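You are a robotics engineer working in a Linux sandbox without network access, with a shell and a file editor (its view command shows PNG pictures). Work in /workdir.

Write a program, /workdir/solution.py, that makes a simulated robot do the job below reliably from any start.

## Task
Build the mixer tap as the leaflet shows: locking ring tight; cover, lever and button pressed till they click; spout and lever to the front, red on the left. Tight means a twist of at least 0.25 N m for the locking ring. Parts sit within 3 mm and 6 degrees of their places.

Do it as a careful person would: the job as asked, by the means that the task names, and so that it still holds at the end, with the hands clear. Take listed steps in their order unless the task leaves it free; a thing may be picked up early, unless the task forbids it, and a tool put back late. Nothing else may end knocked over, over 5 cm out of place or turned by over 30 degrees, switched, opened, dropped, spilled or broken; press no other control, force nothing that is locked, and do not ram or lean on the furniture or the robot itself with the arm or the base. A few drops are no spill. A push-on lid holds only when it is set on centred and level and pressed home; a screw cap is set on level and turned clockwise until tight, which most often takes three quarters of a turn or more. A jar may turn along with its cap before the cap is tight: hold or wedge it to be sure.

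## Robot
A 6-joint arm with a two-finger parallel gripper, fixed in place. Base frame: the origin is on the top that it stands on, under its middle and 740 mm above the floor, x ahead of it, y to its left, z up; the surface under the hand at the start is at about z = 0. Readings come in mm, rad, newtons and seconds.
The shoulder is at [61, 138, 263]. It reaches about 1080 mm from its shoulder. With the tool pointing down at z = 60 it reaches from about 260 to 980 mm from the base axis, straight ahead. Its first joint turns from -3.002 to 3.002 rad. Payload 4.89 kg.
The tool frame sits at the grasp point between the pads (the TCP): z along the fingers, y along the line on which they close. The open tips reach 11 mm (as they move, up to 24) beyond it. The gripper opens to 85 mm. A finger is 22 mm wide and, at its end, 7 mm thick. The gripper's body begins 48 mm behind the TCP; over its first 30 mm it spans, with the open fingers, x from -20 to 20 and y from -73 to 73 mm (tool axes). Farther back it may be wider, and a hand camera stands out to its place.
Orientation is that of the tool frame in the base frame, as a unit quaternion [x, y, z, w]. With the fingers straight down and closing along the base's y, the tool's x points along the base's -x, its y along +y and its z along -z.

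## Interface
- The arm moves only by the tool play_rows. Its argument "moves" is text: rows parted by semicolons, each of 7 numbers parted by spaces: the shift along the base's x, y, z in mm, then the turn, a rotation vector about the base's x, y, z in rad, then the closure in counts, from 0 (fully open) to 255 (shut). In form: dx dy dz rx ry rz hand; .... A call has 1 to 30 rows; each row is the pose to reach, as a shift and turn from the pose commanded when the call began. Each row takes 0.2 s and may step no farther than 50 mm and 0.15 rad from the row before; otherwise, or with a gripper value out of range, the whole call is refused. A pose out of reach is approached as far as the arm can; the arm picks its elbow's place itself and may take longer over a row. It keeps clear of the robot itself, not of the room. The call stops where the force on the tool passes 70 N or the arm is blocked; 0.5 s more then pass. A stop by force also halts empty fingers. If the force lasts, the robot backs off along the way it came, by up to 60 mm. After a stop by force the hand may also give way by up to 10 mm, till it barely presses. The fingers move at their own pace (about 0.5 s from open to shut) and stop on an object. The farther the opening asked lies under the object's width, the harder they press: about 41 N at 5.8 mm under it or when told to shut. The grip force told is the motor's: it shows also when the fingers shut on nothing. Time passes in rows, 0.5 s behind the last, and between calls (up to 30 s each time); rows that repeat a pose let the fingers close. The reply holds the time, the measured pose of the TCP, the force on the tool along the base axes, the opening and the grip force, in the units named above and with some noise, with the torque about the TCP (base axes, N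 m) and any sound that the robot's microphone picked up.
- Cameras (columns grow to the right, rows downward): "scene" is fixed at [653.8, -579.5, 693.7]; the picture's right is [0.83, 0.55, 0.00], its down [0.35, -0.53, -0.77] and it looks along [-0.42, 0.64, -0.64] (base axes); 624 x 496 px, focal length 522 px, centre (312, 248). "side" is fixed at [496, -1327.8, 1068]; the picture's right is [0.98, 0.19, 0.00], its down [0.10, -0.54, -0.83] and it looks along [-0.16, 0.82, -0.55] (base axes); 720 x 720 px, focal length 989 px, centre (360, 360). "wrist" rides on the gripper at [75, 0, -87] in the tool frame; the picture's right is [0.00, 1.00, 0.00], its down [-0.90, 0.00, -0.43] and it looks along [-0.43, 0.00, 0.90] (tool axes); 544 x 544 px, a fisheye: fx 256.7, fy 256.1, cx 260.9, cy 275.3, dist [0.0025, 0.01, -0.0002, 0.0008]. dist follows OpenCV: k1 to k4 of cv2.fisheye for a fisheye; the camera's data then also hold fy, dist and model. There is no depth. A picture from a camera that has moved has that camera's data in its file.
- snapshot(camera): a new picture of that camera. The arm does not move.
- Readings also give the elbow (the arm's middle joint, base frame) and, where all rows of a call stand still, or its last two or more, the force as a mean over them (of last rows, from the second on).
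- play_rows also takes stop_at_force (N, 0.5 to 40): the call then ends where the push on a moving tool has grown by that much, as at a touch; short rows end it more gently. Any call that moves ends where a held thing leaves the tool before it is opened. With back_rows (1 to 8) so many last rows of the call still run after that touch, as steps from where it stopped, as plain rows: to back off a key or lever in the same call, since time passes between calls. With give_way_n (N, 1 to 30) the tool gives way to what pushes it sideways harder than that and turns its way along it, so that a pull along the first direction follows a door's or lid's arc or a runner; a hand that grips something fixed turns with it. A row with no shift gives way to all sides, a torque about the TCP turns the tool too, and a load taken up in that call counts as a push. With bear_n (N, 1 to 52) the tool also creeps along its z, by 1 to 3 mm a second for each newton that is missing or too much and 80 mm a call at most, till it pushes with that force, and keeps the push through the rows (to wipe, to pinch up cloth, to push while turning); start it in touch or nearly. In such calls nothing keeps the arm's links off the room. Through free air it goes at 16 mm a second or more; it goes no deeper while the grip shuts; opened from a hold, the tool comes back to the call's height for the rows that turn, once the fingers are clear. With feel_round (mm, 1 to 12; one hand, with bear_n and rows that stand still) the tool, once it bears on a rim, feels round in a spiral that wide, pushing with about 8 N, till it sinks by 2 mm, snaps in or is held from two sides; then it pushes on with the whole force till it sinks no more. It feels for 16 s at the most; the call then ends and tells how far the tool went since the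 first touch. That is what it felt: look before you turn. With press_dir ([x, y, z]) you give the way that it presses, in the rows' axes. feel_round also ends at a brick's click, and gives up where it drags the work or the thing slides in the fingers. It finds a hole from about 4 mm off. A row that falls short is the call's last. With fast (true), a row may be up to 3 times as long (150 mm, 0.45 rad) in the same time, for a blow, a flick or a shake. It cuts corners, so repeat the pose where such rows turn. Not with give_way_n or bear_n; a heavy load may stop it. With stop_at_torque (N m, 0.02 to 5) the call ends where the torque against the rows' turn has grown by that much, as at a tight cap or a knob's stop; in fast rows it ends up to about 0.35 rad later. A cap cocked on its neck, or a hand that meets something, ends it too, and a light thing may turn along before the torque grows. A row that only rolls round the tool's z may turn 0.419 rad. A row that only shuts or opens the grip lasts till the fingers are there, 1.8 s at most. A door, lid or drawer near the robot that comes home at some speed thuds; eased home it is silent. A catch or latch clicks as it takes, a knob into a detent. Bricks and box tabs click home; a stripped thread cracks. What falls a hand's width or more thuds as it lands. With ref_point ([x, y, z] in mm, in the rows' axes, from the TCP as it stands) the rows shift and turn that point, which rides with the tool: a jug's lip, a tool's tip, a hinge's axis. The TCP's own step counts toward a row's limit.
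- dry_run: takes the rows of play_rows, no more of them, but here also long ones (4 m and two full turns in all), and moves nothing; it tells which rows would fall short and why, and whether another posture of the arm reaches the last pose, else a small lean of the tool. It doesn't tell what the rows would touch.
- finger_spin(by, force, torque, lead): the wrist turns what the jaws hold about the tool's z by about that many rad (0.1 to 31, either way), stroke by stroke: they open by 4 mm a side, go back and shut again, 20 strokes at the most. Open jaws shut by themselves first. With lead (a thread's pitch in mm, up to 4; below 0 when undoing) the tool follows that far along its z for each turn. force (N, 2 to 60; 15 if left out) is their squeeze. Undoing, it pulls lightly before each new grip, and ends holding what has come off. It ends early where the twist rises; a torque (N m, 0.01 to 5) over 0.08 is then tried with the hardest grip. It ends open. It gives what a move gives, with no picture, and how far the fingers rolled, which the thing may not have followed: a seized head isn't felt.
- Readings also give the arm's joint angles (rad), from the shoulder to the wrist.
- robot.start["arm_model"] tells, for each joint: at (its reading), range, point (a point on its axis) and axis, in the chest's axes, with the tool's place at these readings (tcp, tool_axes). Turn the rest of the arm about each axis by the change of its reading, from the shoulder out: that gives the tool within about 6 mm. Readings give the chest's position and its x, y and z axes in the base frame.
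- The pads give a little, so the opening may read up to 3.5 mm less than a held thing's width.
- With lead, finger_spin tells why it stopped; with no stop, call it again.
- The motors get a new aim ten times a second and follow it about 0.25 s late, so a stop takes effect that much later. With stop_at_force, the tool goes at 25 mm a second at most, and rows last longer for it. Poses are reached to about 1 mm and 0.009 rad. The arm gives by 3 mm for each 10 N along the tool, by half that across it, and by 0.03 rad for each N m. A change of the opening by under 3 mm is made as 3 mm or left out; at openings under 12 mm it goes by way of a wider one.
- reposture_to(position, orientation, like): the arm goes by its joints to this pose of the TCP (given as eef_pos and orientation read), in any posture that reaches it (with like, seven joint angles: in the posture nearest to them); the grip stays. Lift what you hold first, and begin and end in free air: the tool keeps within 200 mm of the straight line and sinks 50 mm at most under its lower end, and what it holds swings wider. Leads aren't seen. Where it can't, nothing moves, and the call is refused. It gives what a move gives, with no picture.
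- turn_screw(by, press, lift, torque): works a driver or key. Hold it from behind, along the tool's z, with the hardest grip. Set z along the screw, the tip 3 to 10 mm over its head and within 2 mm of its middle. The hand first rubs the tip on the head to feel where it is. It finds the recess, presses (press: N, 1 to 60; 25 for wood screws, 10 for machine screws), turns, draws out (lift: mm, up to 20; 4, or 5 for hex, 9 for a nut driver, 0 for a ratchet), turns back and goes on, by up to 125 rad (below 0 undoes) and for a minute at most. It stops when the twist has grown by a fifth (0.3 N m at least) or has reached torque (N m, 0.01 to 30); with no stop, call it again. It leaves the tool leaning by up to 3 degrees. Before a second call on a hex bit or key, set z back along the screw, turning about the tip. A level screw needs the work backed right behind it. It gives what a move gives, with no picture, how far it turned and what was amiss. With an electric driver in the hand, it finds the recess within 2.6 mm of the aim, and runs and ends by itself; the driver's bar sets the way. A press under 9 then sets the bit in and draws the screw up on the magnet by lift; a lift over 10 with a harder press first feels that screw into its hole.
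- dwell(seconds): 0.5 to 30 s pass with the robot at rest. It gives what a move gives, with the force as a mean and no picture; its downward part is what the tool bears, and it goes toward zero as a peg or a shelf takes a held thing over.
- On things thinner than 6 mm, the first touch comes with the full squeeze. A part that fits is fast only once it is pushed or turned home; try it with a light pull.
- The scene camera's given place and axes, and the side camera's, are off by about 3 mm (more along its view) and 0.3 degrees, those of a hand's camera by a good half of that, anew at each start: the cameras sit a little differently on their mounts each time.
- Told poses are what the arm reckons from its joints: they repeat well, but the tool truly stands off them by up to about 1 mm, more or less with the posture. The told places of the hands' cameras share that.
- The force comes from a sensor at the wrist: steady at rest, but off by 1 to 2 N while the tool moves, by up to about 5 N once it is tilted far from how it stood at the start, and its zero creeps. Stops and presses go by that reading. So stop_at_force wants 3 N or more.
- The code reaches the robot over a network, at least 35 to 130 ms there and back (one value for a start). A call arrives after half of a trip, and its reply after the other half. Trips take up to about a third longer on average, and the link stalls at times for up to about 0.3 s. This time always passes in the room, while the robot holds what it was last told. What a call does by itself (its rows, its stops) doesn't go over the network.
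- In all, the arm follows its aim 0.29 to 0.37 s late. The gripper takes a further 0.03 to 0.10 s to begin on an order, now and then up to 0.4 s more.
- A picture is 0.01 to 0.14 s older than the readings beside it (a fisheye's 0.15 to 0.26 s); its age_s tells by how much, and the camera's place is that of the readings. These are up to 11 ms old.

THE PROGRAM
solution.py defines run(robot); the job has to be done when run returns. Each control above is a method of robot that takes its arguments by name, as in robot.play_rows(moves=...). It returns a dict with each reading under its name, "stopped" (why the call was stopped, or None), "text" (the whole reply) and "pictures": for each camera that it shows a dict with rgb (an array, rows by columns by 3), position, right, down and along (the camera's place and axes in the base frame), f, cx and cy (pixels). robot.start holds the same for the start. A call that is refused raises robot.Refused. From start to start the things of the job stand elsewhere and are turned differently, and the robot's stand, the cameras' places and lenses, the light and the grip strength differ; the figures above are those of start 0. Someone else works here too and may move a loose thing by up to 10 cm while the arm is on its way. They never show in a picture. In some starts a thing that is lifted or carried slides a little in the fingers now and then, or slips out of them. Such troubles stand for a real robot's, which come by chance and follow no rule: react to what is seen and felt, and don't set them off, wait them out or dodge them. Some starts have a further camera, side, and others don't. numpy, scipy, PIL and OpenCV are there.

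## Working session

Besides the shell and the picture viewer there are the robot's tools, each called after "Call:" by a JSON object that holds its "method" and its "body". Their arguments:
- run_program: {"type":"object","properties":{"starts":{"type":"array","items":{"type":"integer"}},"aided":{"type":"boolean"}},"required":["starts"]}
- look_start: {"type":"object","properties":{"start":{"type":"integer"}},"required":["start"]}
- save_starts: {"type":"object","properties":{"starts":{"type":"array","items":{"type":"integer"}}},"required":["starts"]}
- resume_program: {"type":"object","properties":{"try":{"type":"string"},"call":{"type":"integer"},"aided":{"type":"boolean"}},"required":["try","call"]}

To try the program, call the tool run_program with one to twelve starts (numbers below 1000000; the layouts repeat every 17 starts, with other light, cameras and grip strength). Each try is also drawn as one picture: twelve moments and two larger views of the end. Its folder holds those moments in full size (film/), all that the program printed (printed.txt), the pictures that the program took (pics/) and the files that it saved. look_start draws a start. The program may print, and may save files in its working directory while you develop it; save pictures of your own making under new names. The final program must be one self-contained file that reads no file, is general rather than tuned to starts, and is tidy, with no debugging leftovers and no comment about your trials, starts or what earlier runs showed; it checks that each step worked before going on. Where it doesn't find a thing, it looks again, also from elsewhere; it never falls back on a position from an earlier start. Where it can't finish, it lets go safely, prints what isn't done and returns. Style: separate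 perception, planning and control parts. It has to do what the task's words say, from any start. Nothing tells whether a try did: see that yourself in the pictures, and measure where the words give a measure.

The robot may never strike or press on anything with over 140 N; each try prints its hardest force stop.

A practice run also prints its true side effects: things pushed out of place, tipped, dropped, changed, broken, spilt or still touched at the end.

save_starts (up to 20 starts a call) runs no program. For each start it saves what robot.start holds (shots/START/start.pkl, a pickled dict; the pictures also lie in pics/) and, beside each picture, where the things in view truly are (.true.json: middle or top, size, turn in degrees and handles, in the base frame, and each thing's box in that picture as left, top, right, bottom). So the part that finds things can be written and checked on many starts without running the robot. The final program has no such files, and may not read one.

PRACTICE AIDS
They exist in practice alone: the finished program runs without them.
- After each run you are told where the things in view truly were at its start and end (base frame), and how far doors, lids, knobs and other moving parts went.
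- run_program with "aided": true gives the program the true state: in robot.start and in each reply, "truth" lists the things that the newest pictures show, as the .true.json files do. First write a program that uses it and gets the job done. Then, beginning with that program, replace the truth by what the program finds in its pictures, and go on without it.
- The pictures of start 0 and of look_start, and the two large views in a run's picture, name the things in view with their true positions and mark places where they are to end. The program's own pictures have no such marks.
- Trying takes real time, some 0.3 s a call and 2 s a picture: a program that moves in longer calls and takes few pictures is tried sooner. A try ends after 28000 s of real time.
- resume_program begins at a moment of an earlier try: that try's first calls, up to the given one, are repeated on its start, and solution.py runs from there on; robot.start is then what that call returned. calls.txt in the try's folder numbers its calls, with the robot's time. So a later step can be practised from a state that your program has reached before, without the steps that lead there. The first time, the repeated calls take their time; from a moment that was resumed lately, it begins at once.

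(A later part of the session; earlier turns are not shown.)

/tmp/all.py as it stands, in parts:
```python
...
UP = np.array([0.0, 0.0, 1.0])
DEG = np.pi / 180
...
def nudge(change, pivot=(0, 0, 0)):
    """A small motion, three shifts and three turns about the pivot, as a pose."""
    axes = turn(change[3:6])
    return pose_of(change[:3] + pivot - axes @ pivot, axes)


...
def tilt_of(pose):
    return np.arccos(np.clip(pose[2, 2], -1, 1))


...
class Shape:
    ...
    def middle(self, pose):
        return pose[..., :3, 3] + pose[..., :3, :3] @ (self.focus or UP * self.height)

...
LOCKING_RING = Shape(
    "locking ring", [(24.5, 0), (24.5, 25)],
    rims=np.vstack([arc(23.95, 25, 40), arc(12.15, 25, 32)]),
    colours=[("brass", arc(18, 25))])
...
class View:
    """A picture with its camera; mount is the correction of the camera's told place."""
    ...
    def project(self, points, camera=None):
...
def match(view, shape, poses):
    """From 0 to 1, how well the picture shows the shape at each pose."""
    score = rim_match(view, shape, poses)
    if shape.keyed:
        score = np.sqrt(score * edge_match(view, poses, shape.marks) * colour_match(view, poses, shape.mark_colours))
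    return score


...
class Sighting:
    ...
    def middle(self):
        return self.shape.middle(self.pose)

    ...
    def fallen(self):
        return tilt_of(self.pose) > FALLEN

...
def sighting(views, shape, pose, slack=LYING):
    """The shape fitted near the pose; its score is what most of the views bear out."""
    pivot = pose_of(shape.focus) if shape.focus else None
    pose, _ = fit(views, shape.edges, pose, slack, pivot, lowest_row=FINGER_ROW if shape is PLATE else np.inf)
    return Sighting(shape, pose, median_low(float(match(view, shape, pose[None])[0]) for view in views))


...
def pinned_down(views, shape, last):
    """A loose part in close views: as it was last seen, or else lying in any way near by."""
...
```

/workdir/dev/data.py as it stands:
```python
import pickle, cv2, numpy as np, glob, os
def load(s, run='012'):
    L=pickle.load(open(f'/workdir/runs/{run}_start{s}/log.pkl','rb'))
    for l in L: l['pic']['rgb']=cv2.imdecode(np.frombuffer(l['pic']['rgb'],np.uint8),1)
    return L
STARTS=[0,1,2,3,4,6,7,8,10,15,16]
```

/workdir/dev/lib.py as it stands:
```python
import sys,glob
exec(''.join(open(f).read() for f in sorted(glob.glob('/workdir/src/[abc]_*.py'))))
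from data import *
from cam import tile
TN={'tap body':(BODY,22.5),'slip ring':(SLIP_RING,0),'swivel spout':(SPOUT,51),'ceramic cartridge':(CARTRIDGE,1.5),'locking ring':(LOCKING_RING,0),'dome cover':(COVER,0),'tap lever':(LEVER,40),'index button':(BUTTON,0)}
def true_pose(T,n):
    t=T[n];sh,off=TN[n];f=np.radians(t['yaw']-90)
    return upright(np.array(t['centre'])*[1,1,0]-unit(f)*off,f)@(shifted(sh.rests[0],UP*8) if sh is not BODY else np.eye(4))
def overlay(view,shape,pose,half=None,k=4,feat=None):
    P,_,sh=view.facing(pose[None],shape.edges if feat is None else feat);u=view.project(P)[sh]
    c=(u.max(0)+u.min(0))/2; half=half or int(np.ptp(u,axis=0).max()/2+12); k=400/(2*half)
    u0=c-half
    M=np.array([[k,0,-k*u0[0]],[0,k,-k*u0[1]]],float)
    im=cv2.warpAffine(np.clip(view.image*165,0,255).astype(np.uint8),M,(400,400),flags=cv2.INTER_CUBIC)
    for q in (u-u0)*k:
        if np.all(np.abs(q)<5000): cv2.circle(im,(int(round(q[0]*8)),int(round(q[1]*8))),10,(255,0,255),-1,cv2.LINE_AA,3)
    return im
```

Call:
{"method": "run_program", "body": {"starts": [120,121,122,123,124,125,126,127,128,129,130,131]}}

```text
start 120: the program ran to its end; ended at 448 s after 280 calls; force stops 0; side effects: none; picture: runs/061_start120/film.png
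truly, at the start (base frame, mm): slip ring middle [214.0, 236.0, 19.0], turned -79.0 degrees; swivel spout middle [318.0, 128.0, 35.0], turned -79.0 degrees; ceramic cartridge middle [383.0, 235.0, 44.0], turned -178.0 degrees; locking ring middle [211.0, -307.0, 21.0], turned 67.0 degrees; dome cover middle [242.0, -429.0, 23.0], turned -97.0 degrees; tap lever middle [366.0, -468.0, 30.0], turned -54.0 degrees; index button middle [241.0, -507.0, 16.0], turned -102.0 degrees; leaflet middle [561.0, -82.0, 133.0], turned -90.0 degrees; lever board middle [303.0, -425.0, 11.0], turned -97.0 degrees; tap body middle [331.0, -120.0, 53.0], turned -90.0 degrees
truly, at the end (base frame, mm): slip ring middle [353.0, -120.0, 39.0], turned -113.0 degrees; swivel spout middle [302.0, -120.0, 70.0], turned -90.0 degrees; ceramic cartridge middle [352.0, -120.0, 111.0], turned -90.0 degrees; locking ring middle [353.0, -120.0, 108.0], turned 119.0 degrees; dome cover middle [353.0, -120.0, 111.0], turned -23.0 degrees; tap lever middle [313.0, -120.0, 153.0], turned -90.0 degrees; index button middle [353.0, -120.0, 160.0], turned -90.0 degrees; tap body middle [331.0, -120.0, 53.0], turned -90.0 degrees; leaflet middle [561.0, -82.0, 133.0], turned -90.0 degrees; spout board middle [284.0, 183.0, 19.0], turned -80.0 degrees; lever board middle [303.0, -425.0, 11.0], turned -97.0 degrees
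The tap is built.

start 121: the program ran to its end; ended at 539 s after 330 calls; force stops 0; side effects: none; picture: runs/061_start121/film.png
truly, at the start (base frame, mm): slip ring middle [227.0, 401.0, 19.0], turned -88.0 degrees; swivel spout middle [315.0, 280.0, 35.0], turned -88.0 degrees; ceramic cartridge middle [313.0, 342.0, 44.0], turned -160.0 degrees; locking ring middle [326.0, -96.0, 21.0], turned 51.0 degrees; dome cover middle [422.0, -276.0, 23.0], turned -34.0 degrees; tap lever middle [368.0, -178.0, 30.0], turned 93.0 degrees; index button middle [253.0, -308.0, 16.0], turned -6.0 degrees; leaflet middle [561.0, 84.0, 133.0], turned -91.0 degrees; tap body middle [331.0, 80.0, 53.0], turned -90.0 degrees; spout board middle [289.0, 339.0, 19.0], turned -88.0 degrees
truly, at the end (base frame, mm): slip ring middle [354.0, 80.0, 39.0], turned -136.0 degrees; swivel spout middle [302.0, 82.0, 70.0], turned -92.0 degrees; ceramic cartridge middle [352.0, 80.0, 111.0], turned -90.0 degrees; locking ring middle [353.0, 80.0, 108.0], turned 10.0 degrees; dome cover middle [353.0, 80.0, 111.0], turned -65.0 degrees; tap lever middle [313.0, 81.0, 153.0], turned -91.0 degrees; index button middle [353.0, 80.0, 160.0], turned -90.0 degrees; tap body middle [331.0, 80.0, 53.0], turned -90.0 degrees; leaflet middle [561.0, 84.0, 133.0], turned -91.0 degrees; spout board middle [289.0, 339.0, 19.0], turned -88.0 degrees; lever board middle [322.0, -206.0, 11.0], turned -90.0 degrees
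Trying again: the arm was stopped on its way.
Trying again: the fingers met something beside the locking ring.
Trying again: the fingers did not close on the cover.
The tap is built.

start 122: the program ran to its end; ended at 504 s after 278 calls; force stops 0; side effects: none; picture: runs/061_start122/film.png
truly, at the start (base frame, mm): slip ring middle [-10.0, 363.0, 19.0], turned -54.0 degrees; swivel spout middle [130.0, 310.0, 35.0], turned -54.0 degrees; ceramic cartridge middle [107.0, 387.0, 44.0], turned 105.0 degrees; locking ring middle [452.0, 57.0, 21.0], turned -39.0 degrees; dome cover middle [400.0, -72.0, 23.0], turned -169.0 degrees; tap lever middle [575.0, -20.0, 30.0], turned 82.0 degrees; index button middle [395.0, 34.0, 16.0], turned -10.0 degrees; spout board middle [77.0, 345.0, 19.0], turned -54.0 degrees
truly, at the end (base frame, mm): slip ring middle [298.0, 199.0, 39.0], turned -85.0 degrees; swivel spout middle [262.0, 164.0, 70.0], turned -47.0 degrees; ceramic cartridge middle [298.0, 198.0, 111.0], turned -46.0 degrees; locking ring middle [299.0, 200.0, 108.0], turned -8.0 degrees; dome cover middle [299.0, 200.0, 111.0], turned -89.0 degrees; tap lever middle [270.0, 171.0, 153.0], turned -45.0 degrees; index button middle [299.0, 199.0, 160.0], turned -45.0 degrees; tap body middle [283.0, 184.0, 53.0], turned -46.0 degrees; leaflet middle [440.0, 341.0, 133.0], turned -45.0 degrees; spout board middle [76.0, 345.0, 19.0], turned -54.0 degrees; lever board middle [477.0, -25.0, 11.0], turned -45.0 degrees
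The tap is built.

start 123: the program ran to its end; ended at 466 s after 247 calls; force stops 0; side effects: none; picture: runs/061_start123/film.png
truly, at the start (base frame, mm): slip ring middle [2.0, 315.0, 19.0], turned -58.0 degrees; swivel spout middle [139.0, 252.0, 35.0], turned -58.0 degrees; ceramic cartridge middle [85.0, 418.0, 44.0], turned 39.0 degrees; locking ring middle [468.0, -17.0, 21.0], turned -162.0 degrees; dome cover middle [520.0, -137.0, 23.0], turned 43.0 degrees; tap lever middle [637.0, -101.0, 30.0], turned 100.0 degrees; index button middle [385.0, -54.0, 16.0], turned -103.0 degrees; lever board middle [501.0, -69.0, 11.0], turned -50.0 degrees; tap body middle [319.0, 149.0, 53.0], turned -45.0 degrees; leaflet middle [468.0, 313.0, 133.0], turned -44.0 degrees
truly, at the end (base frame, mm): slip ring middle [334.0, 166.0, 39.0], turned -89.0 degrees; swivel spout middle [298.0, 130.0, 70.0], turned -45.0 degrees; ceramic cartridge middle [333.0, 165.0, 111.0], turned -45.0 degrees; locking ring middle [334.0, 167.0, 108.0], turned -119.0 degrees; dome cover middle [334.0, 167.0, 111.0], turned 112.0 degrees; tap lever middle [306.0, 138.0, 153.0], turned -44.0 degrees; index button middle [334.0, 166.0, 160.0], turned -44.0 degrees; tap body middle [318.0, 150.0, 53.0], turned -44.0 degrees; leaflet middle [468.0, 313.0, 133.0], turned -44.0 degrees; spout board middle [87.0, 291.0, 19.0], turned -58.0 degrees; lever board middle [506.0, -69.0, 11.0], turned -50.0 degrees
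The tap is built.

start 124: the program ran to its end; ended at 564 s after 288 calls; force stops 0; side effects: none; picture: runs/061_start124/film.png
truly, at the start (base frame, mm): slip ring middle [214.0, 328.0, 19.0], turned -101.0 degrees; swivel spout middle [270.0, 188.0, 35.0], turned -101.0 degrees; ceramic cartridge middle [343.0, 247.0, 44.0], turned 175.0 degrees; locking ring middle [346.0, -258.0, 21.0], turned -86.0 degrees; dome cover middle [255.0, -411.0, 23.0], turned -14.0 degrees; tap lever middle [385.0, -347.0, 30.0], turned 104.0 degrees; index button middle [394.0, -270.0, 16.0], turned 93.0 degrees; leaflet middle [552.0, 0.0, 133.0], turned -90.0 degrees; spout board middle [259.0, 252.0, 19.0], turned -101.0 degrees; tap body middle [331.0, -20.0, 53.0], turned -90.0 degrees
truly, at the end (base frame, mm): slip ring middle [354.0, -20.0, 39.0], turned -158.0 degrees; swivel spout middle [302.0, -20.0, 70.0], turned -91.0 degrees; ceramic cartridge middle [352.0, -20.0, 111.0], turned -89.0 degrees; locking ring middle [353.0, -20.0, 108.0], turned -35.0 degrees; dome cover middle [353.0, -20.0, 111.0], turned 61.0 degrees; tap lever middle [313.0, -20.0, 153.0], turned -89.0 degrees; index button middle [353.0, -20.0, 160.0], turned -90.0 degrees; tap body middle [331.0, -20.0, 53.0], turned -90.0 degrees; leaflet middle [552.0, 0.0, 133.0], turned -90.0 degrees; spout board middle [259.0, 252.0, 19.0], turned -102.0 degrees; lever board middle [296.0, -331.0, 11.0], turned -86.0 degrees
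The tap is built.

start 125: the program ran to its end; ended at 451 s after 272 calls; force stops 0; side effects: none; picture: runs/061_start125/film.png
truly, at the start (base frame, mm): slip ring middle [848.0, -214.0, 19.0], turned -168.0 degrees; swivel spout middle [744.0, -322.0, 35.0], turned -167.0 degrees; ceramic cartridge middle [820.0, -290.0, 44.0], turned -68.0 degrees; locking ring middle [304.0, -221.0, 21.0], turned -137.0 degrees; dome cover middle [257.0, -389.0, 23.0], turned -74.0 degrees; tap lever middle [133.0, -322.0, 30.0], turned -23.0 degrees; index button middle [238.0, -214.0, 16.0], turned 77.0 degrees; lever board middle [195.0, -320.0, 11.0], turned 180.0 degrees; leaflet middle [479.0, -558.0, 133.0], turned -180.0 degrees; tap body middle [480.0, -331.0, 53.0], turned 180.0 degrees
truly, at the end (base frame, mm): slip ring middle [480.0, -354.0, 39.0], turned 171.0 degrees; swivel spout middle [480.0, -302.0, 70.0], turned 179.0 degrees; ceramic cartridge middle [479.0, -352.0, 111.0], turned -180.0 degrees; locking ring middle [480.0, -353.0, 108.0], turned 173.0 degrees; dome cover middle [480.0, -353.0, 111.0], turned -86.0 degrees; tap lever middle [478.0, -314.0, 153.0], turned -179.0 degrees; index button middle [479.0, -354.0, 160.0], turned 180.0 degrees; tap body middle [480.0, -331.0, 53.0], turned 180.0 degrees; leaflet middle [479.0, -558.0, 133.0], turned -180.0 degrees; lever board middle [195.0, -320.0, 11.0], turned 180.0 degrees; spout board middle [797.0, -286.0, 19.0], turned -168.0 degrees
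The tap is built.

start 126: the program ran to its end; ended at 475 s after 265 calls; force stops 0; side effects: none; picture: runs/061_start126/film.png
truly, at the start (base frame, mm): slip ring middle [223.0, 462.0, 19.0], turned -113.0 degrees; swivel spout middle [251.0, 315.0, 35.0], turned -113.0 degrees; ceramic cartridge middle [356.0, 343.0, 44.0], turned -36.0 degrees; locking ring middle [354.0, -147.0, 21.0], turned -86.0 degrees; dome cover middle [234.0, -233.0, 23.0], turned 69.0 degrees; tap lever middle [364.0, -296.0, 30.0], turned 88.0 degrees; index button middle [299.0, -171.0, 16.0], turned 160.0 degrees; leaflet middle [558.0, 38.0, 133.0], turned -92.0 degrees; tap body middle [331.0, 80.0, 53.0], turned -90.0 degrees
truly, at the end (base frame, mm): slip ring middle [354.0, 80.0, 39.0], turned -171.0 degrees; swivel spout middle [302.0, 81.0, 70.0], turned -91.0 degrees; ceramic cartridge middle [352.0, 79.0, 111.0], turned -90.0 degrees; locking ring middle [353.0, 80.0, 108.0], turned -67.0 degrees; dome cover middle [353.0, 80.0, 111.0], turned 107.0 degrees; tap lever middle [313.0, 80.0, 153.0], turned -90.0 degrees; index button middle [353.0, 79.0, 160.0], turned -90.0 degrees; tap body middle [331.0, 80.0, 53.0], turned -90.0 degrees; leaflet middle [558.0, 38.0, 133.0], turned -92.0 degrees; spout board middle [253.0, 379.0, 19.0], turned -113.0 degrees; lever board middle [304.0, -244.0, 11.0], turned -95.0 degrees
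The tap is built.

start 127: the program ran to its end; ended at 487 s after 268 calls; force stops 0; side effects: none; picture: runs/061_start127/film.png
truly, at the start (base frame, mm): slip ring middle [832.0, -216.0, 19.0], turned 167.0 degrees; swivel spout middle [692.0, -269.0, 35.0], turned 167.0 degrees; ceramic cartridge middle [845.0, -301.0, 44.0], turned 88.0 degrees; locking ring middle [148.0, -252.0, 21.0], turned -10.0 degrees; dome cover middle [236.0, -256.0, 23.0], turned 20.0 degrees; tap lever middle [118.0, -347.0, 30.0], turned 97.0 degrees; index button middle [210.0, -323.0, 16.0], turned -116.0 degrees; tap body middle [480.0, -330.0, 53.0], turned -180.0 degrees; spout board middle [755.0, -260.0, 19.0], turned 167.0 degrees; leaflet middle [449.0, -536.0, 133.0], turned -177.0 degrees
truly, at the end (base frame, mm): slip ring middle [478.0, -353.0, 39.0], turned 112.0 degrees; swivel spout middle [479.0, -302.0, 70.0], turned 178.0 degrees; ceramic cartridge middle [479.0, -352.0, 111.0], turned -179.0 degrees; locking ring middle [478.0, -353.0, 108.0], turned -47.0 degrees; dome cover middle [478.0, -353.0, 111.0], turned 2.0 degrees; tap lever middle [479.0, -313.0, 153.0], turned -180.0 degrees; index button middle [479.0, -353.0, 160.0], turned 179.0 degrees; tap body middle [478.0, -330.0, 53.0], turned 179.0 degrees; leaflet middle [449.0, -536.0, 133.0], turned -177.0 degrees; spout board middle [755.0, -260.0, 19.0], turned 167.0 degrees; lever board middle [198.0, -284.0, 11.0], turned -176.0 degrees
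The tap is built.

start 128: the program ran to its end; ended at 1088 s after 1294 calls; force stops 0; side effects: none; picture: runs/061_start128/film.png
truly, at the start (base frame, mm): slip ring middle [231.0, 856.0, 19.0], turned -104.0 degrees; swivel spout middle [281.0, 714.0, 35.0], turned -104.0 degrees; ceramic cartridge middle [227.0, 794.0, 44.0], turned -13.0 degrees; locking ring middle [389.0, 302.0, 21.0], turned 99.0 degrees; dome cover middle [397.0, 90.0, 23.0], turned 17.0 degrees; tap lever middle [316.0, 103.0, 30.0], turned -2.0 degrees; index button middle [405.0, 180.0, 16.0], turned 143.0 degrees; tap body middle [331.0, 480.0, 53.0], turned -90.0 degrees
truly, at the end (base frame, mm): slip ring middle [353.0, 480.0, 39.0], turned 162.0 degrees; swivel spout middle [302.0, 480.0, 70.0], turned -90.0 degrees; ceramic cartridge middle [352.0, 480.0, 111.0], turned -90.0 degrees; locking ring middle [222.0, 192.0, 33.0], turned -117.0 degrees; dome cover middle [397.0, 90.0, 23.0], turned 17.0 degrees; tap lever middle [316.0, 103.0, 30.0], turned -2.0 degrees; index button middle [405.0, 180.0, 16.0], turned 143.0 degrees; lever board middle [309.0, 200.0, 11.0], turned -92.0 degrees; leaflet middle [554.0, 481.0, 133.0], turned -89.0 degrees; tap body middle [331.0, 480.0, 53.0], turned -90.0 degrees
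Trying again: the arm was stopped on its way.
Trying again: the fallen locking ring is out of reach.
Trying again: the arm was stopped on its way.
Trying again: the fallen locking ring is out of reach.
Trying again: the fallen locking ring is out of reach.
Trying again: the fallen locking ring is out of reach.
Trying again: the fallen locking ring is out of reach.
Trying again: the fallen locking ring is out of reach.
Trying again: the fallen locking ring is out of reach.
Trying again: the fallen locking ring is out of reach.
Trying again: the fallen locking ring is out of reach.
Trying again: the fallen locking ring is out of reach.
Stopped: the locking ring could not be fitted. Not done: locking ring, cover, lever, button.

start 129: the program ran to its end; ended at 592 s after 332 calls; force stops 0; side effects: none; picture: runs/061_start129/film.png
truly, at the start (base frame, mm): slip ring middle [240.0, 418.0, 19.0], turned -104.0 degrees; swivel spout middle [291.0, 277.0, 35.0], turned -104.0 degrees; ceramic cartridge middle [357.0, 343.0, 44.0], turned 136.0 degrees; locking ring middle [322.0, -113.0, 21.0], turned 3.0 degrees; dome cover middle [407.0, -217.0, 23.0], turned 0.0 degrees; tap lever middle [379.0, -324.0, 30.0], turned 58.0 degrees; index button middle [321.0, -234.0, 16.0], turned 152.0 degrees; leaflet middle [551.0, 83.0, 133.0], turned -90.0 degrees; tap body middle [331.0, 80.0, 53.0], turned -90.0 degrees; spout board middle [283.0, 341.0, 19.0], turned -104.0 degrees
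truly, at the end (base frame, mm): slip ring middle [354.0, 80.0, 39.0], turned -159.0 degrees; swivel spout middle [302.0, 81.0, 70.0], turned -91.0 degrees; ceramic cartridge middle [352.0, 80.0, 111.0], turned -90.0 degrees; locking ring middle [353.0, 80.0, 108.0], turned 38.0 degrees; dome cover middle [353.0, 80.0, 111.0], turned -4.0 degrees; tap lever middle [313.0, 80.0, 153.0], turned -90.0 degrees; index button middle [353.0, 80.0, 160.0], turned -90.0 degrees; tap body middle [330.0, 80.0, 53.0], turned -90.0 degrees; leaflet middle [551.0, 83.0, 133.0], turned -90.0 degrees; spout board middle [283.0, 341.0, 19.0], turned -104.0 degrees; lever board middle [299.0, -200.0, 11.0], turned -93.0 degrees
Trying again: the fingers met something beside the lever.
The tap is built.

start 130: the program ran to its end; ended at 466 s after 248 calls; force stops 0; side effects: none; picture: runs/061_start130/film.png
truly, at the start (base frame, mm): slip ring middle [235.0, 315.0, 19.0], turned -84.0 degrees; swivel spout middle [330.0, 200.0, 35.0], turned -84.0 degrees; ceramic cartridge middle [305.0, 276.0, 44.0], turned -133.0 degrees; locking ring middle [381.0, -287.0, 21.0], turned 25.0 degrees; dome cover middle [285.0, -306.0, 23.0], turned 64.0 degrees; tap lever middle [345.0, -390.0, 30.0], turned -87.0 degrees; index button middle [235.0, -387.0, 16.0], turned -119.0 degrees; lever board middle [311.0, -312.0, 11.0], turned -87.0 degrees; leaflet middle [558.0, -24.0, 133.0], turned -91.0 degrees; tap body middle [331.0, -20.0, 53.0], turned -90.0 degrees
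truly, at the end (base frame, mm): slip ring middle [354.0, -20.0, 39.0], turned -100.0 degrees; swivel spout middle [302.0, -19.0, 70.0], turned -91.0 degrees; ceramic cartridge middle [351.0, -20.0, 111.0], turned -91.0 degrees; locking ring middle [353.0, -20.0, 108.0], turned 36.0 degrees; dome cover middle [353.0, -20.0, 111.0], turned 137.0 degrees; tap lever middle [313.0, -19.0, 153.0], turned -90.0 degrees; index button middle [353.0, -20.0, 160.0], turned -92.0 degrees; tap body middle [330.0, -20.0, 53.0], turned -90.0 degrees; leaflet middle [558.0, -24.0, 133.0], turned -91.0 degrees; spout board middle [301.0, 257.0, 19.0], turned -84.0 degrees; lever board middle [311.0, -312.0, 11.0], turned -87.0 degrees
The tap is built.

start 131: the program ran to its end; ended at 634 s after 351 calls; force stops 0; side effects: none; picture: runs/061_start131/film.png
truly, at the start (base frame, mm): slip ring middle [245.0, 264.0, 19.0], turned -96.0 degrees; swivel spout middle [316.0, 131.0, 35.0], turned -95.0 degrees; ceramic cartridge middle [363.0, 209.0, 44.0], turned -21.0 degrees; locking ring middle [291.0, -370.0, 21.0], turned -15.0 degrees; dome cover middle [231.0, -510.0, 23.0], turned 98.0 degrees; tap lever middle [350.0, -485.0, 30.0], turned -90.0 degrees; index button middle [387.0, -427.0, 16.0], turned 160.0 degrees; lever board middle [320.0, -405.0, 11.0], turned -90.0 degrees; leaflet middle [552.0, -120.0, 133.0], turned -90.0 degrees; tap body middle [331.0, -120.0, 53.0], turned -90.0 degrees
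truly, at the end (base frame, mm): slip ring middle [353.0, -120.0, 39.0], turned -134.0 degrees; swivel spout middle [302.0, -119.0, 70.0], turned -92.0 degrees; ceramic cartridge middle [352.0, -120.0, 111.0], turned -90.0 degrees; locking ring middle [353.0, -120.0, 108.0], turned 28.0 degrees; dome cover middle [353.0, -120.0, 111.0], turned -147.0 degrees; tap lever middle [313.0, -120.0, 153.0], turned -90.0 degrees; index button middle [353.0, -120.0, 160.0], turned -92.0 degrees; tap body middle [330.0, -120.0, 53.0], turned -90.0 degrees; leaflet middle [555.0, -119.0, 133.0], turned -89.0 degrees; lever board middle [320.0, -405.0, 11.0], turned -90.0 degrees; spout board middle [298.0, 194.0, 19.0], turned -96.0 degrees
Trying again: the arm was stopped on its way.
Trying again: the lever was not lifted.
Trying again: the fingers did not close on the button.
The tap is built.
```

```bash
cd /workdir; python3 dev/judge.py 061 | cut -c1-330; awk '/STEP locking/{f=1} f' runs/061_start128/log.txt | grep -v -E 'picture|dry' | cut -c1-200 | sed -n 8,62p; grep dry runs/061_start128/log.txt | sed -E 's/.*\(row [0-9]+: ([^;]*);.*/\1/' | sort | uniq -c
```

```text
120 spou:L64.6
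121 !arm was stopped on its way. S !fingers met something beside the locking ring. !fingers did not close on the cover.
122 swing button 0.88 -3.2
123 cove:L23.4
124 S S swing button 0.84 3.0
125 
126 S
127 cart:L26.9
128 !arm was stopped on its way. S lock:UP S lock:UP S lock:UP S lock:UP S !fallen locking ring is out of reach. lock:UP S lock:UP S lock:UP !arm was stopped on its way. S lock:UP S S !fallen locking ring is out of reach. !fallen locking ring is out of reach. !fallen locking ring is out of reach. !fallen locking ring is out of r
129 slip:L23.0 !fingers met something beside the lever. leve:plate 0.23 [-0.1 -0.1 0. S butt:UP S butt:UP S
130 
131 swing spout 0.81 -2.0 !arm was stopped on its way. S !lever was not lifted. S !fingers did not close on the button. S butt:UP S
   settled 0.76 [-0.2 -0.2 0.8 | 0.1 0.8 -0.0]
      t173 [388.4 303.3  65.5] F[-0.3  0.9  0.7] w63.1 
      t176 [388.5 303.1  35.2] F[0.1 0.6 0.2] w63.1 
      t177 [388.5 303.1  37.4] F[ 0.2  0.9 -0.4] w63.1 
      t179 [388.5 303.   37.4] F[0.4 1.6 0.1] w49.9 
      t180 [388.5 303.   37.5] F[-0.1  1.6  0.4] w49.9 
      t181 [388.3 302.9  39. ] F[ 0.5  1.7 -0.8] w49.9 
      t183 [388.1 302.8  83.5] F[ 0.3  1.3 -1.1] w49.9 
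      t185 [363.2 429.4 189.6] F[ 0.   0.8 -0.2] w39.6 stopped in row 8: the held thing left the tool; the commanded pose is now the measured one
Trying again: the arm was stopped on its way.
      t186 [363.1 429.6 189.6] F[-0.1  0.5 -0.1] w51.6 
STEP locking ring
      t190 [352.4 480.9 216.6] F[0.2 0.9 0.5] w85.2 
   plate 0.72 [0.4 0.2 0.0 | -0.0 -0.0 -0.1]
      t193 [352.5 480.9 217. ] F[0.3 1.1 0. ] w85.2 
      t196 [352.5 480.9 216.8] F[-0.1  0.9 -0.8] w85.2 
   plate 0.80 [-0.1 -0.6 -0.0 | -0.0 0.0 0.1]
   on tap 0.02 [1.4 10.2 -1.1 | -1.0 1.1 19.5]
      t200 [427.8 416.4 246.5] F[ 0.5  1.  -0.4] w85.2 
      t202 [438.6 407.6 250.2] F[ 0.1  0.7 -0.1] w85.2 
   search locking ring [376. 366.  99.] [([364, 343, 32], 12, 0.83), ([364, 346, 36], 169, 0.73)]
      t208 [427.4 382.4 165. ] F[0.3 0.6 0.5] w85.2 
      t210 [365.3 348.  102.3] F[0.3 0.8 0.2] w85.2 
   spot locking ring 0.67 [362.9 346.   29.6] tilt 164.7 [0.75, 0.67] [2.3 -3.2 -26.7 | -0.1 172.7 -2.8]
      t216 [375.3 208.5 250.2] F[0.3 1.4 0.1] w85.2 
   stand up: pick lean 23 put lean 62 tilt 165 -> 89 [ 3.   0.  12.9  1. ]
      t225 [362.6 340.7  91.1] F[0.2 1.4 0.7] w68.4 
      t230 [362.9 341.6  29.7] F[0.3 0.8 0.9] w68.4 
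      t231 [363.1 341.4  31.6] F[0.  0.9 1. ] w68.4 
      t232 [363.3 341.2  32.9] F[-0.7  1.3  3.2] w49.9 
      t233 [363.3 341.2  32.9] F[-0.3  1.2  3.3] w49.9 
      t237 [328.2 291.5  89. ] F[-0.2  0.5  2. ] w49.9 
      t239 [317.4 275.1  61. ] F[1.3 1.3 2.4] w49.9 
      t243 [317.5 274.6  35.3] F[1.  0.9 2.2] w49.9 stopped in row 15: FORCE; 's line, as far along as the tool got
      t244 [317.5 274.6  35.3] F[1. 1. 3.] w68.4 
      t247 [284.5 303.9  58.7] F[0.8 0.3 2.4] w68.4 
      t248 [284.6 303.8  72.1] F[0.9 0.6 2.7] w68.4 
      t252 [325.4 303.9 146.4] F[ 0.4  1.  -0.3] w85.2 
      t255 [383.9 304.5 250.2] F[ 0.2  0.8 -0.1] w85.2 
   search locking ring [317. 272.  32.] [([330, 271, 30], 90, 0.51)]
      t260 [397.1 302.7  99.5] F[0.5 1.3 0.5] w85.2 
      t263 [331.3 275.8  99.9] F[0.2 1.  0.5] w85.2 
   spot locking ring 0.45 [329.2 270.3  32.6] tilt 90.0 [0.45, 0.47] [-0.6 -1.0 2.9 | -12.1 9.7 1.4]
      t270 [389.1 166.4 104.7] F[0.1 0.9 0.1] w85.2 
      t271 [399.9 144.5 105.9] F[0.3 1.1 0.7] w85.2 
   spot locking ring 0.48 [330.2 270.6  32.4] tilt 91.7 [0.48, 0.44, 0.53] [0.8 -0.3 2.4 | 13.5 -14.6 -0.7]
      t278 [345.5 220.3 102.4] F[0.9 0.5 0.3] w85.2 
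      t281 [294.6 290.1  99.5] F[0.5 0.6 0.2] w85.2 
   spot locking ring 0.45 [329.8 270.2  32.9] tilt 91.3 [0.49, 0.45, 0.53, 0.44] [0.2 -0.9 3.0 | 12.2 -12.7 0.4]
      t288 [358.5 226.1 218.2] F[0.5 1.3 0.2] w85.2 
      t290 [375.5 208.6 250. ] F[-0.3  0.6  0.7] w85.2 
   stand up: pick lean 34 put lean 57 tilt 91 -> 0 [-3.   0.  12.9  1. ]
      t295 [322.6 276.1 101.8] F[ 1.1 -0.1  2.7] w68.4 
      t300 [322.7 276.5  41.1] F[1.  0.6 2.1] w68.4 
      t301 [322.9 276.5  43. ] F[0.2 0.4 2.1] w68.4 
      1 joint 3 at its end (1 is at the shoulder)
    748 the arm would meet the robot's body
```

```bash
cd /workdir; awk '/STEP locking/{f=1} f' runs/061_start128/log.txt | grep -v -E 'picture|dry' | cut -c1-150 | sed -n 63,72p;  awk '/STEP locking/{f=1} f' runs/061_start128/log.txt | grep  -E 'search|stand up|Trying|left the' | cut -c1-140 | sed -n 7,34p; cd dev; python3 - <<'E'
from lib import *
from PIL import Image
L=load(128,'061')
S=[r for r in L if r['tag']=='survey' and r['shape']=='locking ring']
ims=[]
for r in S[:8]:
    v=View(r['pic'],r['mount'])
    x,y=v.project(np.array([[*r['place'][:2],20.]]))[0].round().astype(int)
    im=np.clip(v.image*165,0,255).astype(np.uint8)[max(y-70,0):y+70,max(x-70,0):x+70]
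    ims.append(cv2.resize(im,(280,280),interpolation=cv2.INTER_CUBIC))
Image.fromarray(np.vstack([np.hstack(ims[:4]),np.hstack(ims[4:8])])).save('/tmp/a.png')
E
```

```text
      t303 [322.9 276.5  43.1] F[0.8 0.5 2.7] w49.9 
      t304 [322.9 276.6  43.2] F[0.7 0.5 2.7] w49.9 
      t308 [274.6 218.   87. ] F[ 0.3  1.9 -0.7] w49.7 
      t309 [258.3 198.9  54.9] F[ 0.4  1.9 -0.7] w49.7 
      t313 [258.3 198.7  30.7] F[0.6 1.9 0.7] w49.7 stopped in row 14: FORCE; 's line, as far along as the tool got
      t314 [258.3 198.7  30.6] F[0.3 1.9 0.5] w67.9 
      t317 [285.2 230.8  58.3] F[0.5 1.6 0.4] w67.9 
      t318 [285.5 231.   72.5] F[0.5 2.4 0.2] w67.9 
      t322 [323.2 210.6 250.5] F[-0.2  1.1  0.1] w84.7 
   search locking ring [252. 190.  20.] [([251, 191, 33], 180, 0.77), ([249, 192, 33], 0, 0.72)]
   search locking ring [252. 190.  20.] [([251, 191, 33], 180, 0.77), ([249, 192, 33], 0, 0.72)]
   stand up: pick lean 34 put lean 65 tilt 180 -> 81 [ 3.  -0.  12.9  1. ]
   search locking ring [319. 274.  33.] [([330, 263, 32], 90, 0.51)]
   stand up: pick lean 34 put lean 56 tilt 91 -> 0 [-3.  -0.  12.9  1. ]
   search locking ring [227. 191.  21.] [([227, 192, 32], 158, 0.81), ([225, 190, 32], 12, 0.75)]
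Trying again: the fallen locking ring is out of reach.
   stand up: pick lean 34 put lean 65 tilt 179 -> 82 [ 3.  -0.  12.9  1. ]
   search locking ring [318. 273.  32.] [([331, 259, 31], 91, 0.51)]
   stand up: pick lean 34 put lean 58 tilt 92 -> 0 [-3.   0.  12.9  1. ]
   search locking ring [227. 190.  21.] [([226, 191, 33], 180, 0.77), ([225, 191, 32], 12, 0.74)]
   stand up: pick lean 34 put lean 62 tilt 176 -> 87 [ 3.   0.  12.9  1. ]
      t630 [294.3 252.   67.5] F[1.  1.  3.2] w39.1 stopped in row 4: the held thing left the tool; the commanded pose is now the measured o
Trying again: the arm was stopped on its way.
   search locking ring [260. 222.  51.] [([310, 194, 34], 168, 0.81), ([309, 195, 33], 0, 0.73)]
   stand up: pick lean 34 put lean 56 tilt 170 -> 91 [ 3.  -0.  12.9  1. ]
   search locking ring [238. 188.  33.] []
   search locking ring [238. 188.  33.] [([221, 193, 34], 85, 0.41), ([217, 194, 31], 90, 0.3), ([216, 184, 25], 90, 0.3)]
Trying again: the fallen locking ring is out of reach.
Trying again: the fallen locking ring is out of reach.
Trying again: the fallen locking ring is out of reach.
Trying again: the fallen locking ring is out of reach.
Trying again: the fallen locking ring is out of reach.
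Trying again: the fallen locking ring is out of reach.
Trying again: the fallen locking ring is out of reach.
Trying again: the fallen locking ring is out of reach.
Trying again: the fallen locking ring is out of reach.
```

View /tmp/a.png

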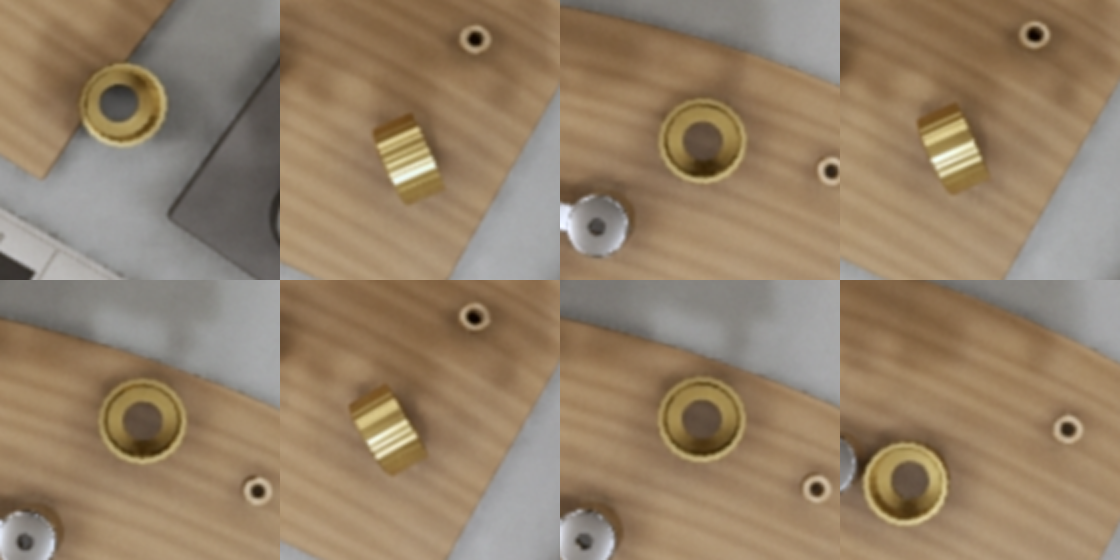

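```bash
cd /workdir/dev; cat > /tmp/r.py <<'E'
from lib import *
from PIL import Image
L=load(128,'061')
S=[r for r in L if r['tag']=='spot' and r['shape']=='locking ring' and 60*DEG<tilt_of(r['pose'])<120*DEG]
groups=[]
for r in S:
    if groups and np.allclose(groups[-1][0]['pose'],r['pose']): groups[-1].append(r)
    else: groups.append([r])
look=LOCKING_RING.fallen[0]
def flip(shape,p): return nudge(np.r_[0,0,0,UP*np.pi],shape.middle(p))@p
rows=[]
for g in groups[:5]:
    V=[View(r['pic'],r['mount']) for r in g]
    s=pinned_down(V,LOCKING_RING,Sighting(look,g[0]['pose'],.5))
    f=sighting(V,look,flip(look,s.pose))
    print(len(V),s.pose[:3,2].round(2),[round(float(match(v,look,s.pose[None])[0]),2) for v in V],[round(float(match(v,look,f.pose[None])[0]),2) for v in V])
    ims=[cv2.resize(overlay(v,look,f.pose),(300,300)) for v in V]
    rows.append(np.hstack(ims+[np.zeros((300,300,3),np.uint8)]*(4-len(ims))))
Image.fromarray(np.vstack(rows[:3])).save('/tmp/a.png')
E
PYTHONPATH=. python3 /tmp/r.py
```

```text
Traceback (most recent call last):
  File "/tmp/r.py", line 1, in <module>
    from lib import *
  File "/workdir/dev/lib.py", line 2, in <module>
    exec(''.join(open(f).read() for f in sorted(glob.glob('/workdir/src/[abc]_*.py'))))
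    ~~~~^^^^^^^^^^^^^^^^^^^^^^^^^^^^^^^^^^^^^^^^^^^^^^^^^^^^^^^^^^^^^^^^^^^^^^^^^^^^^^^
  File "<string>", line 11, in <module>
ModuleNotFoundError: No module named 'cv2'
```

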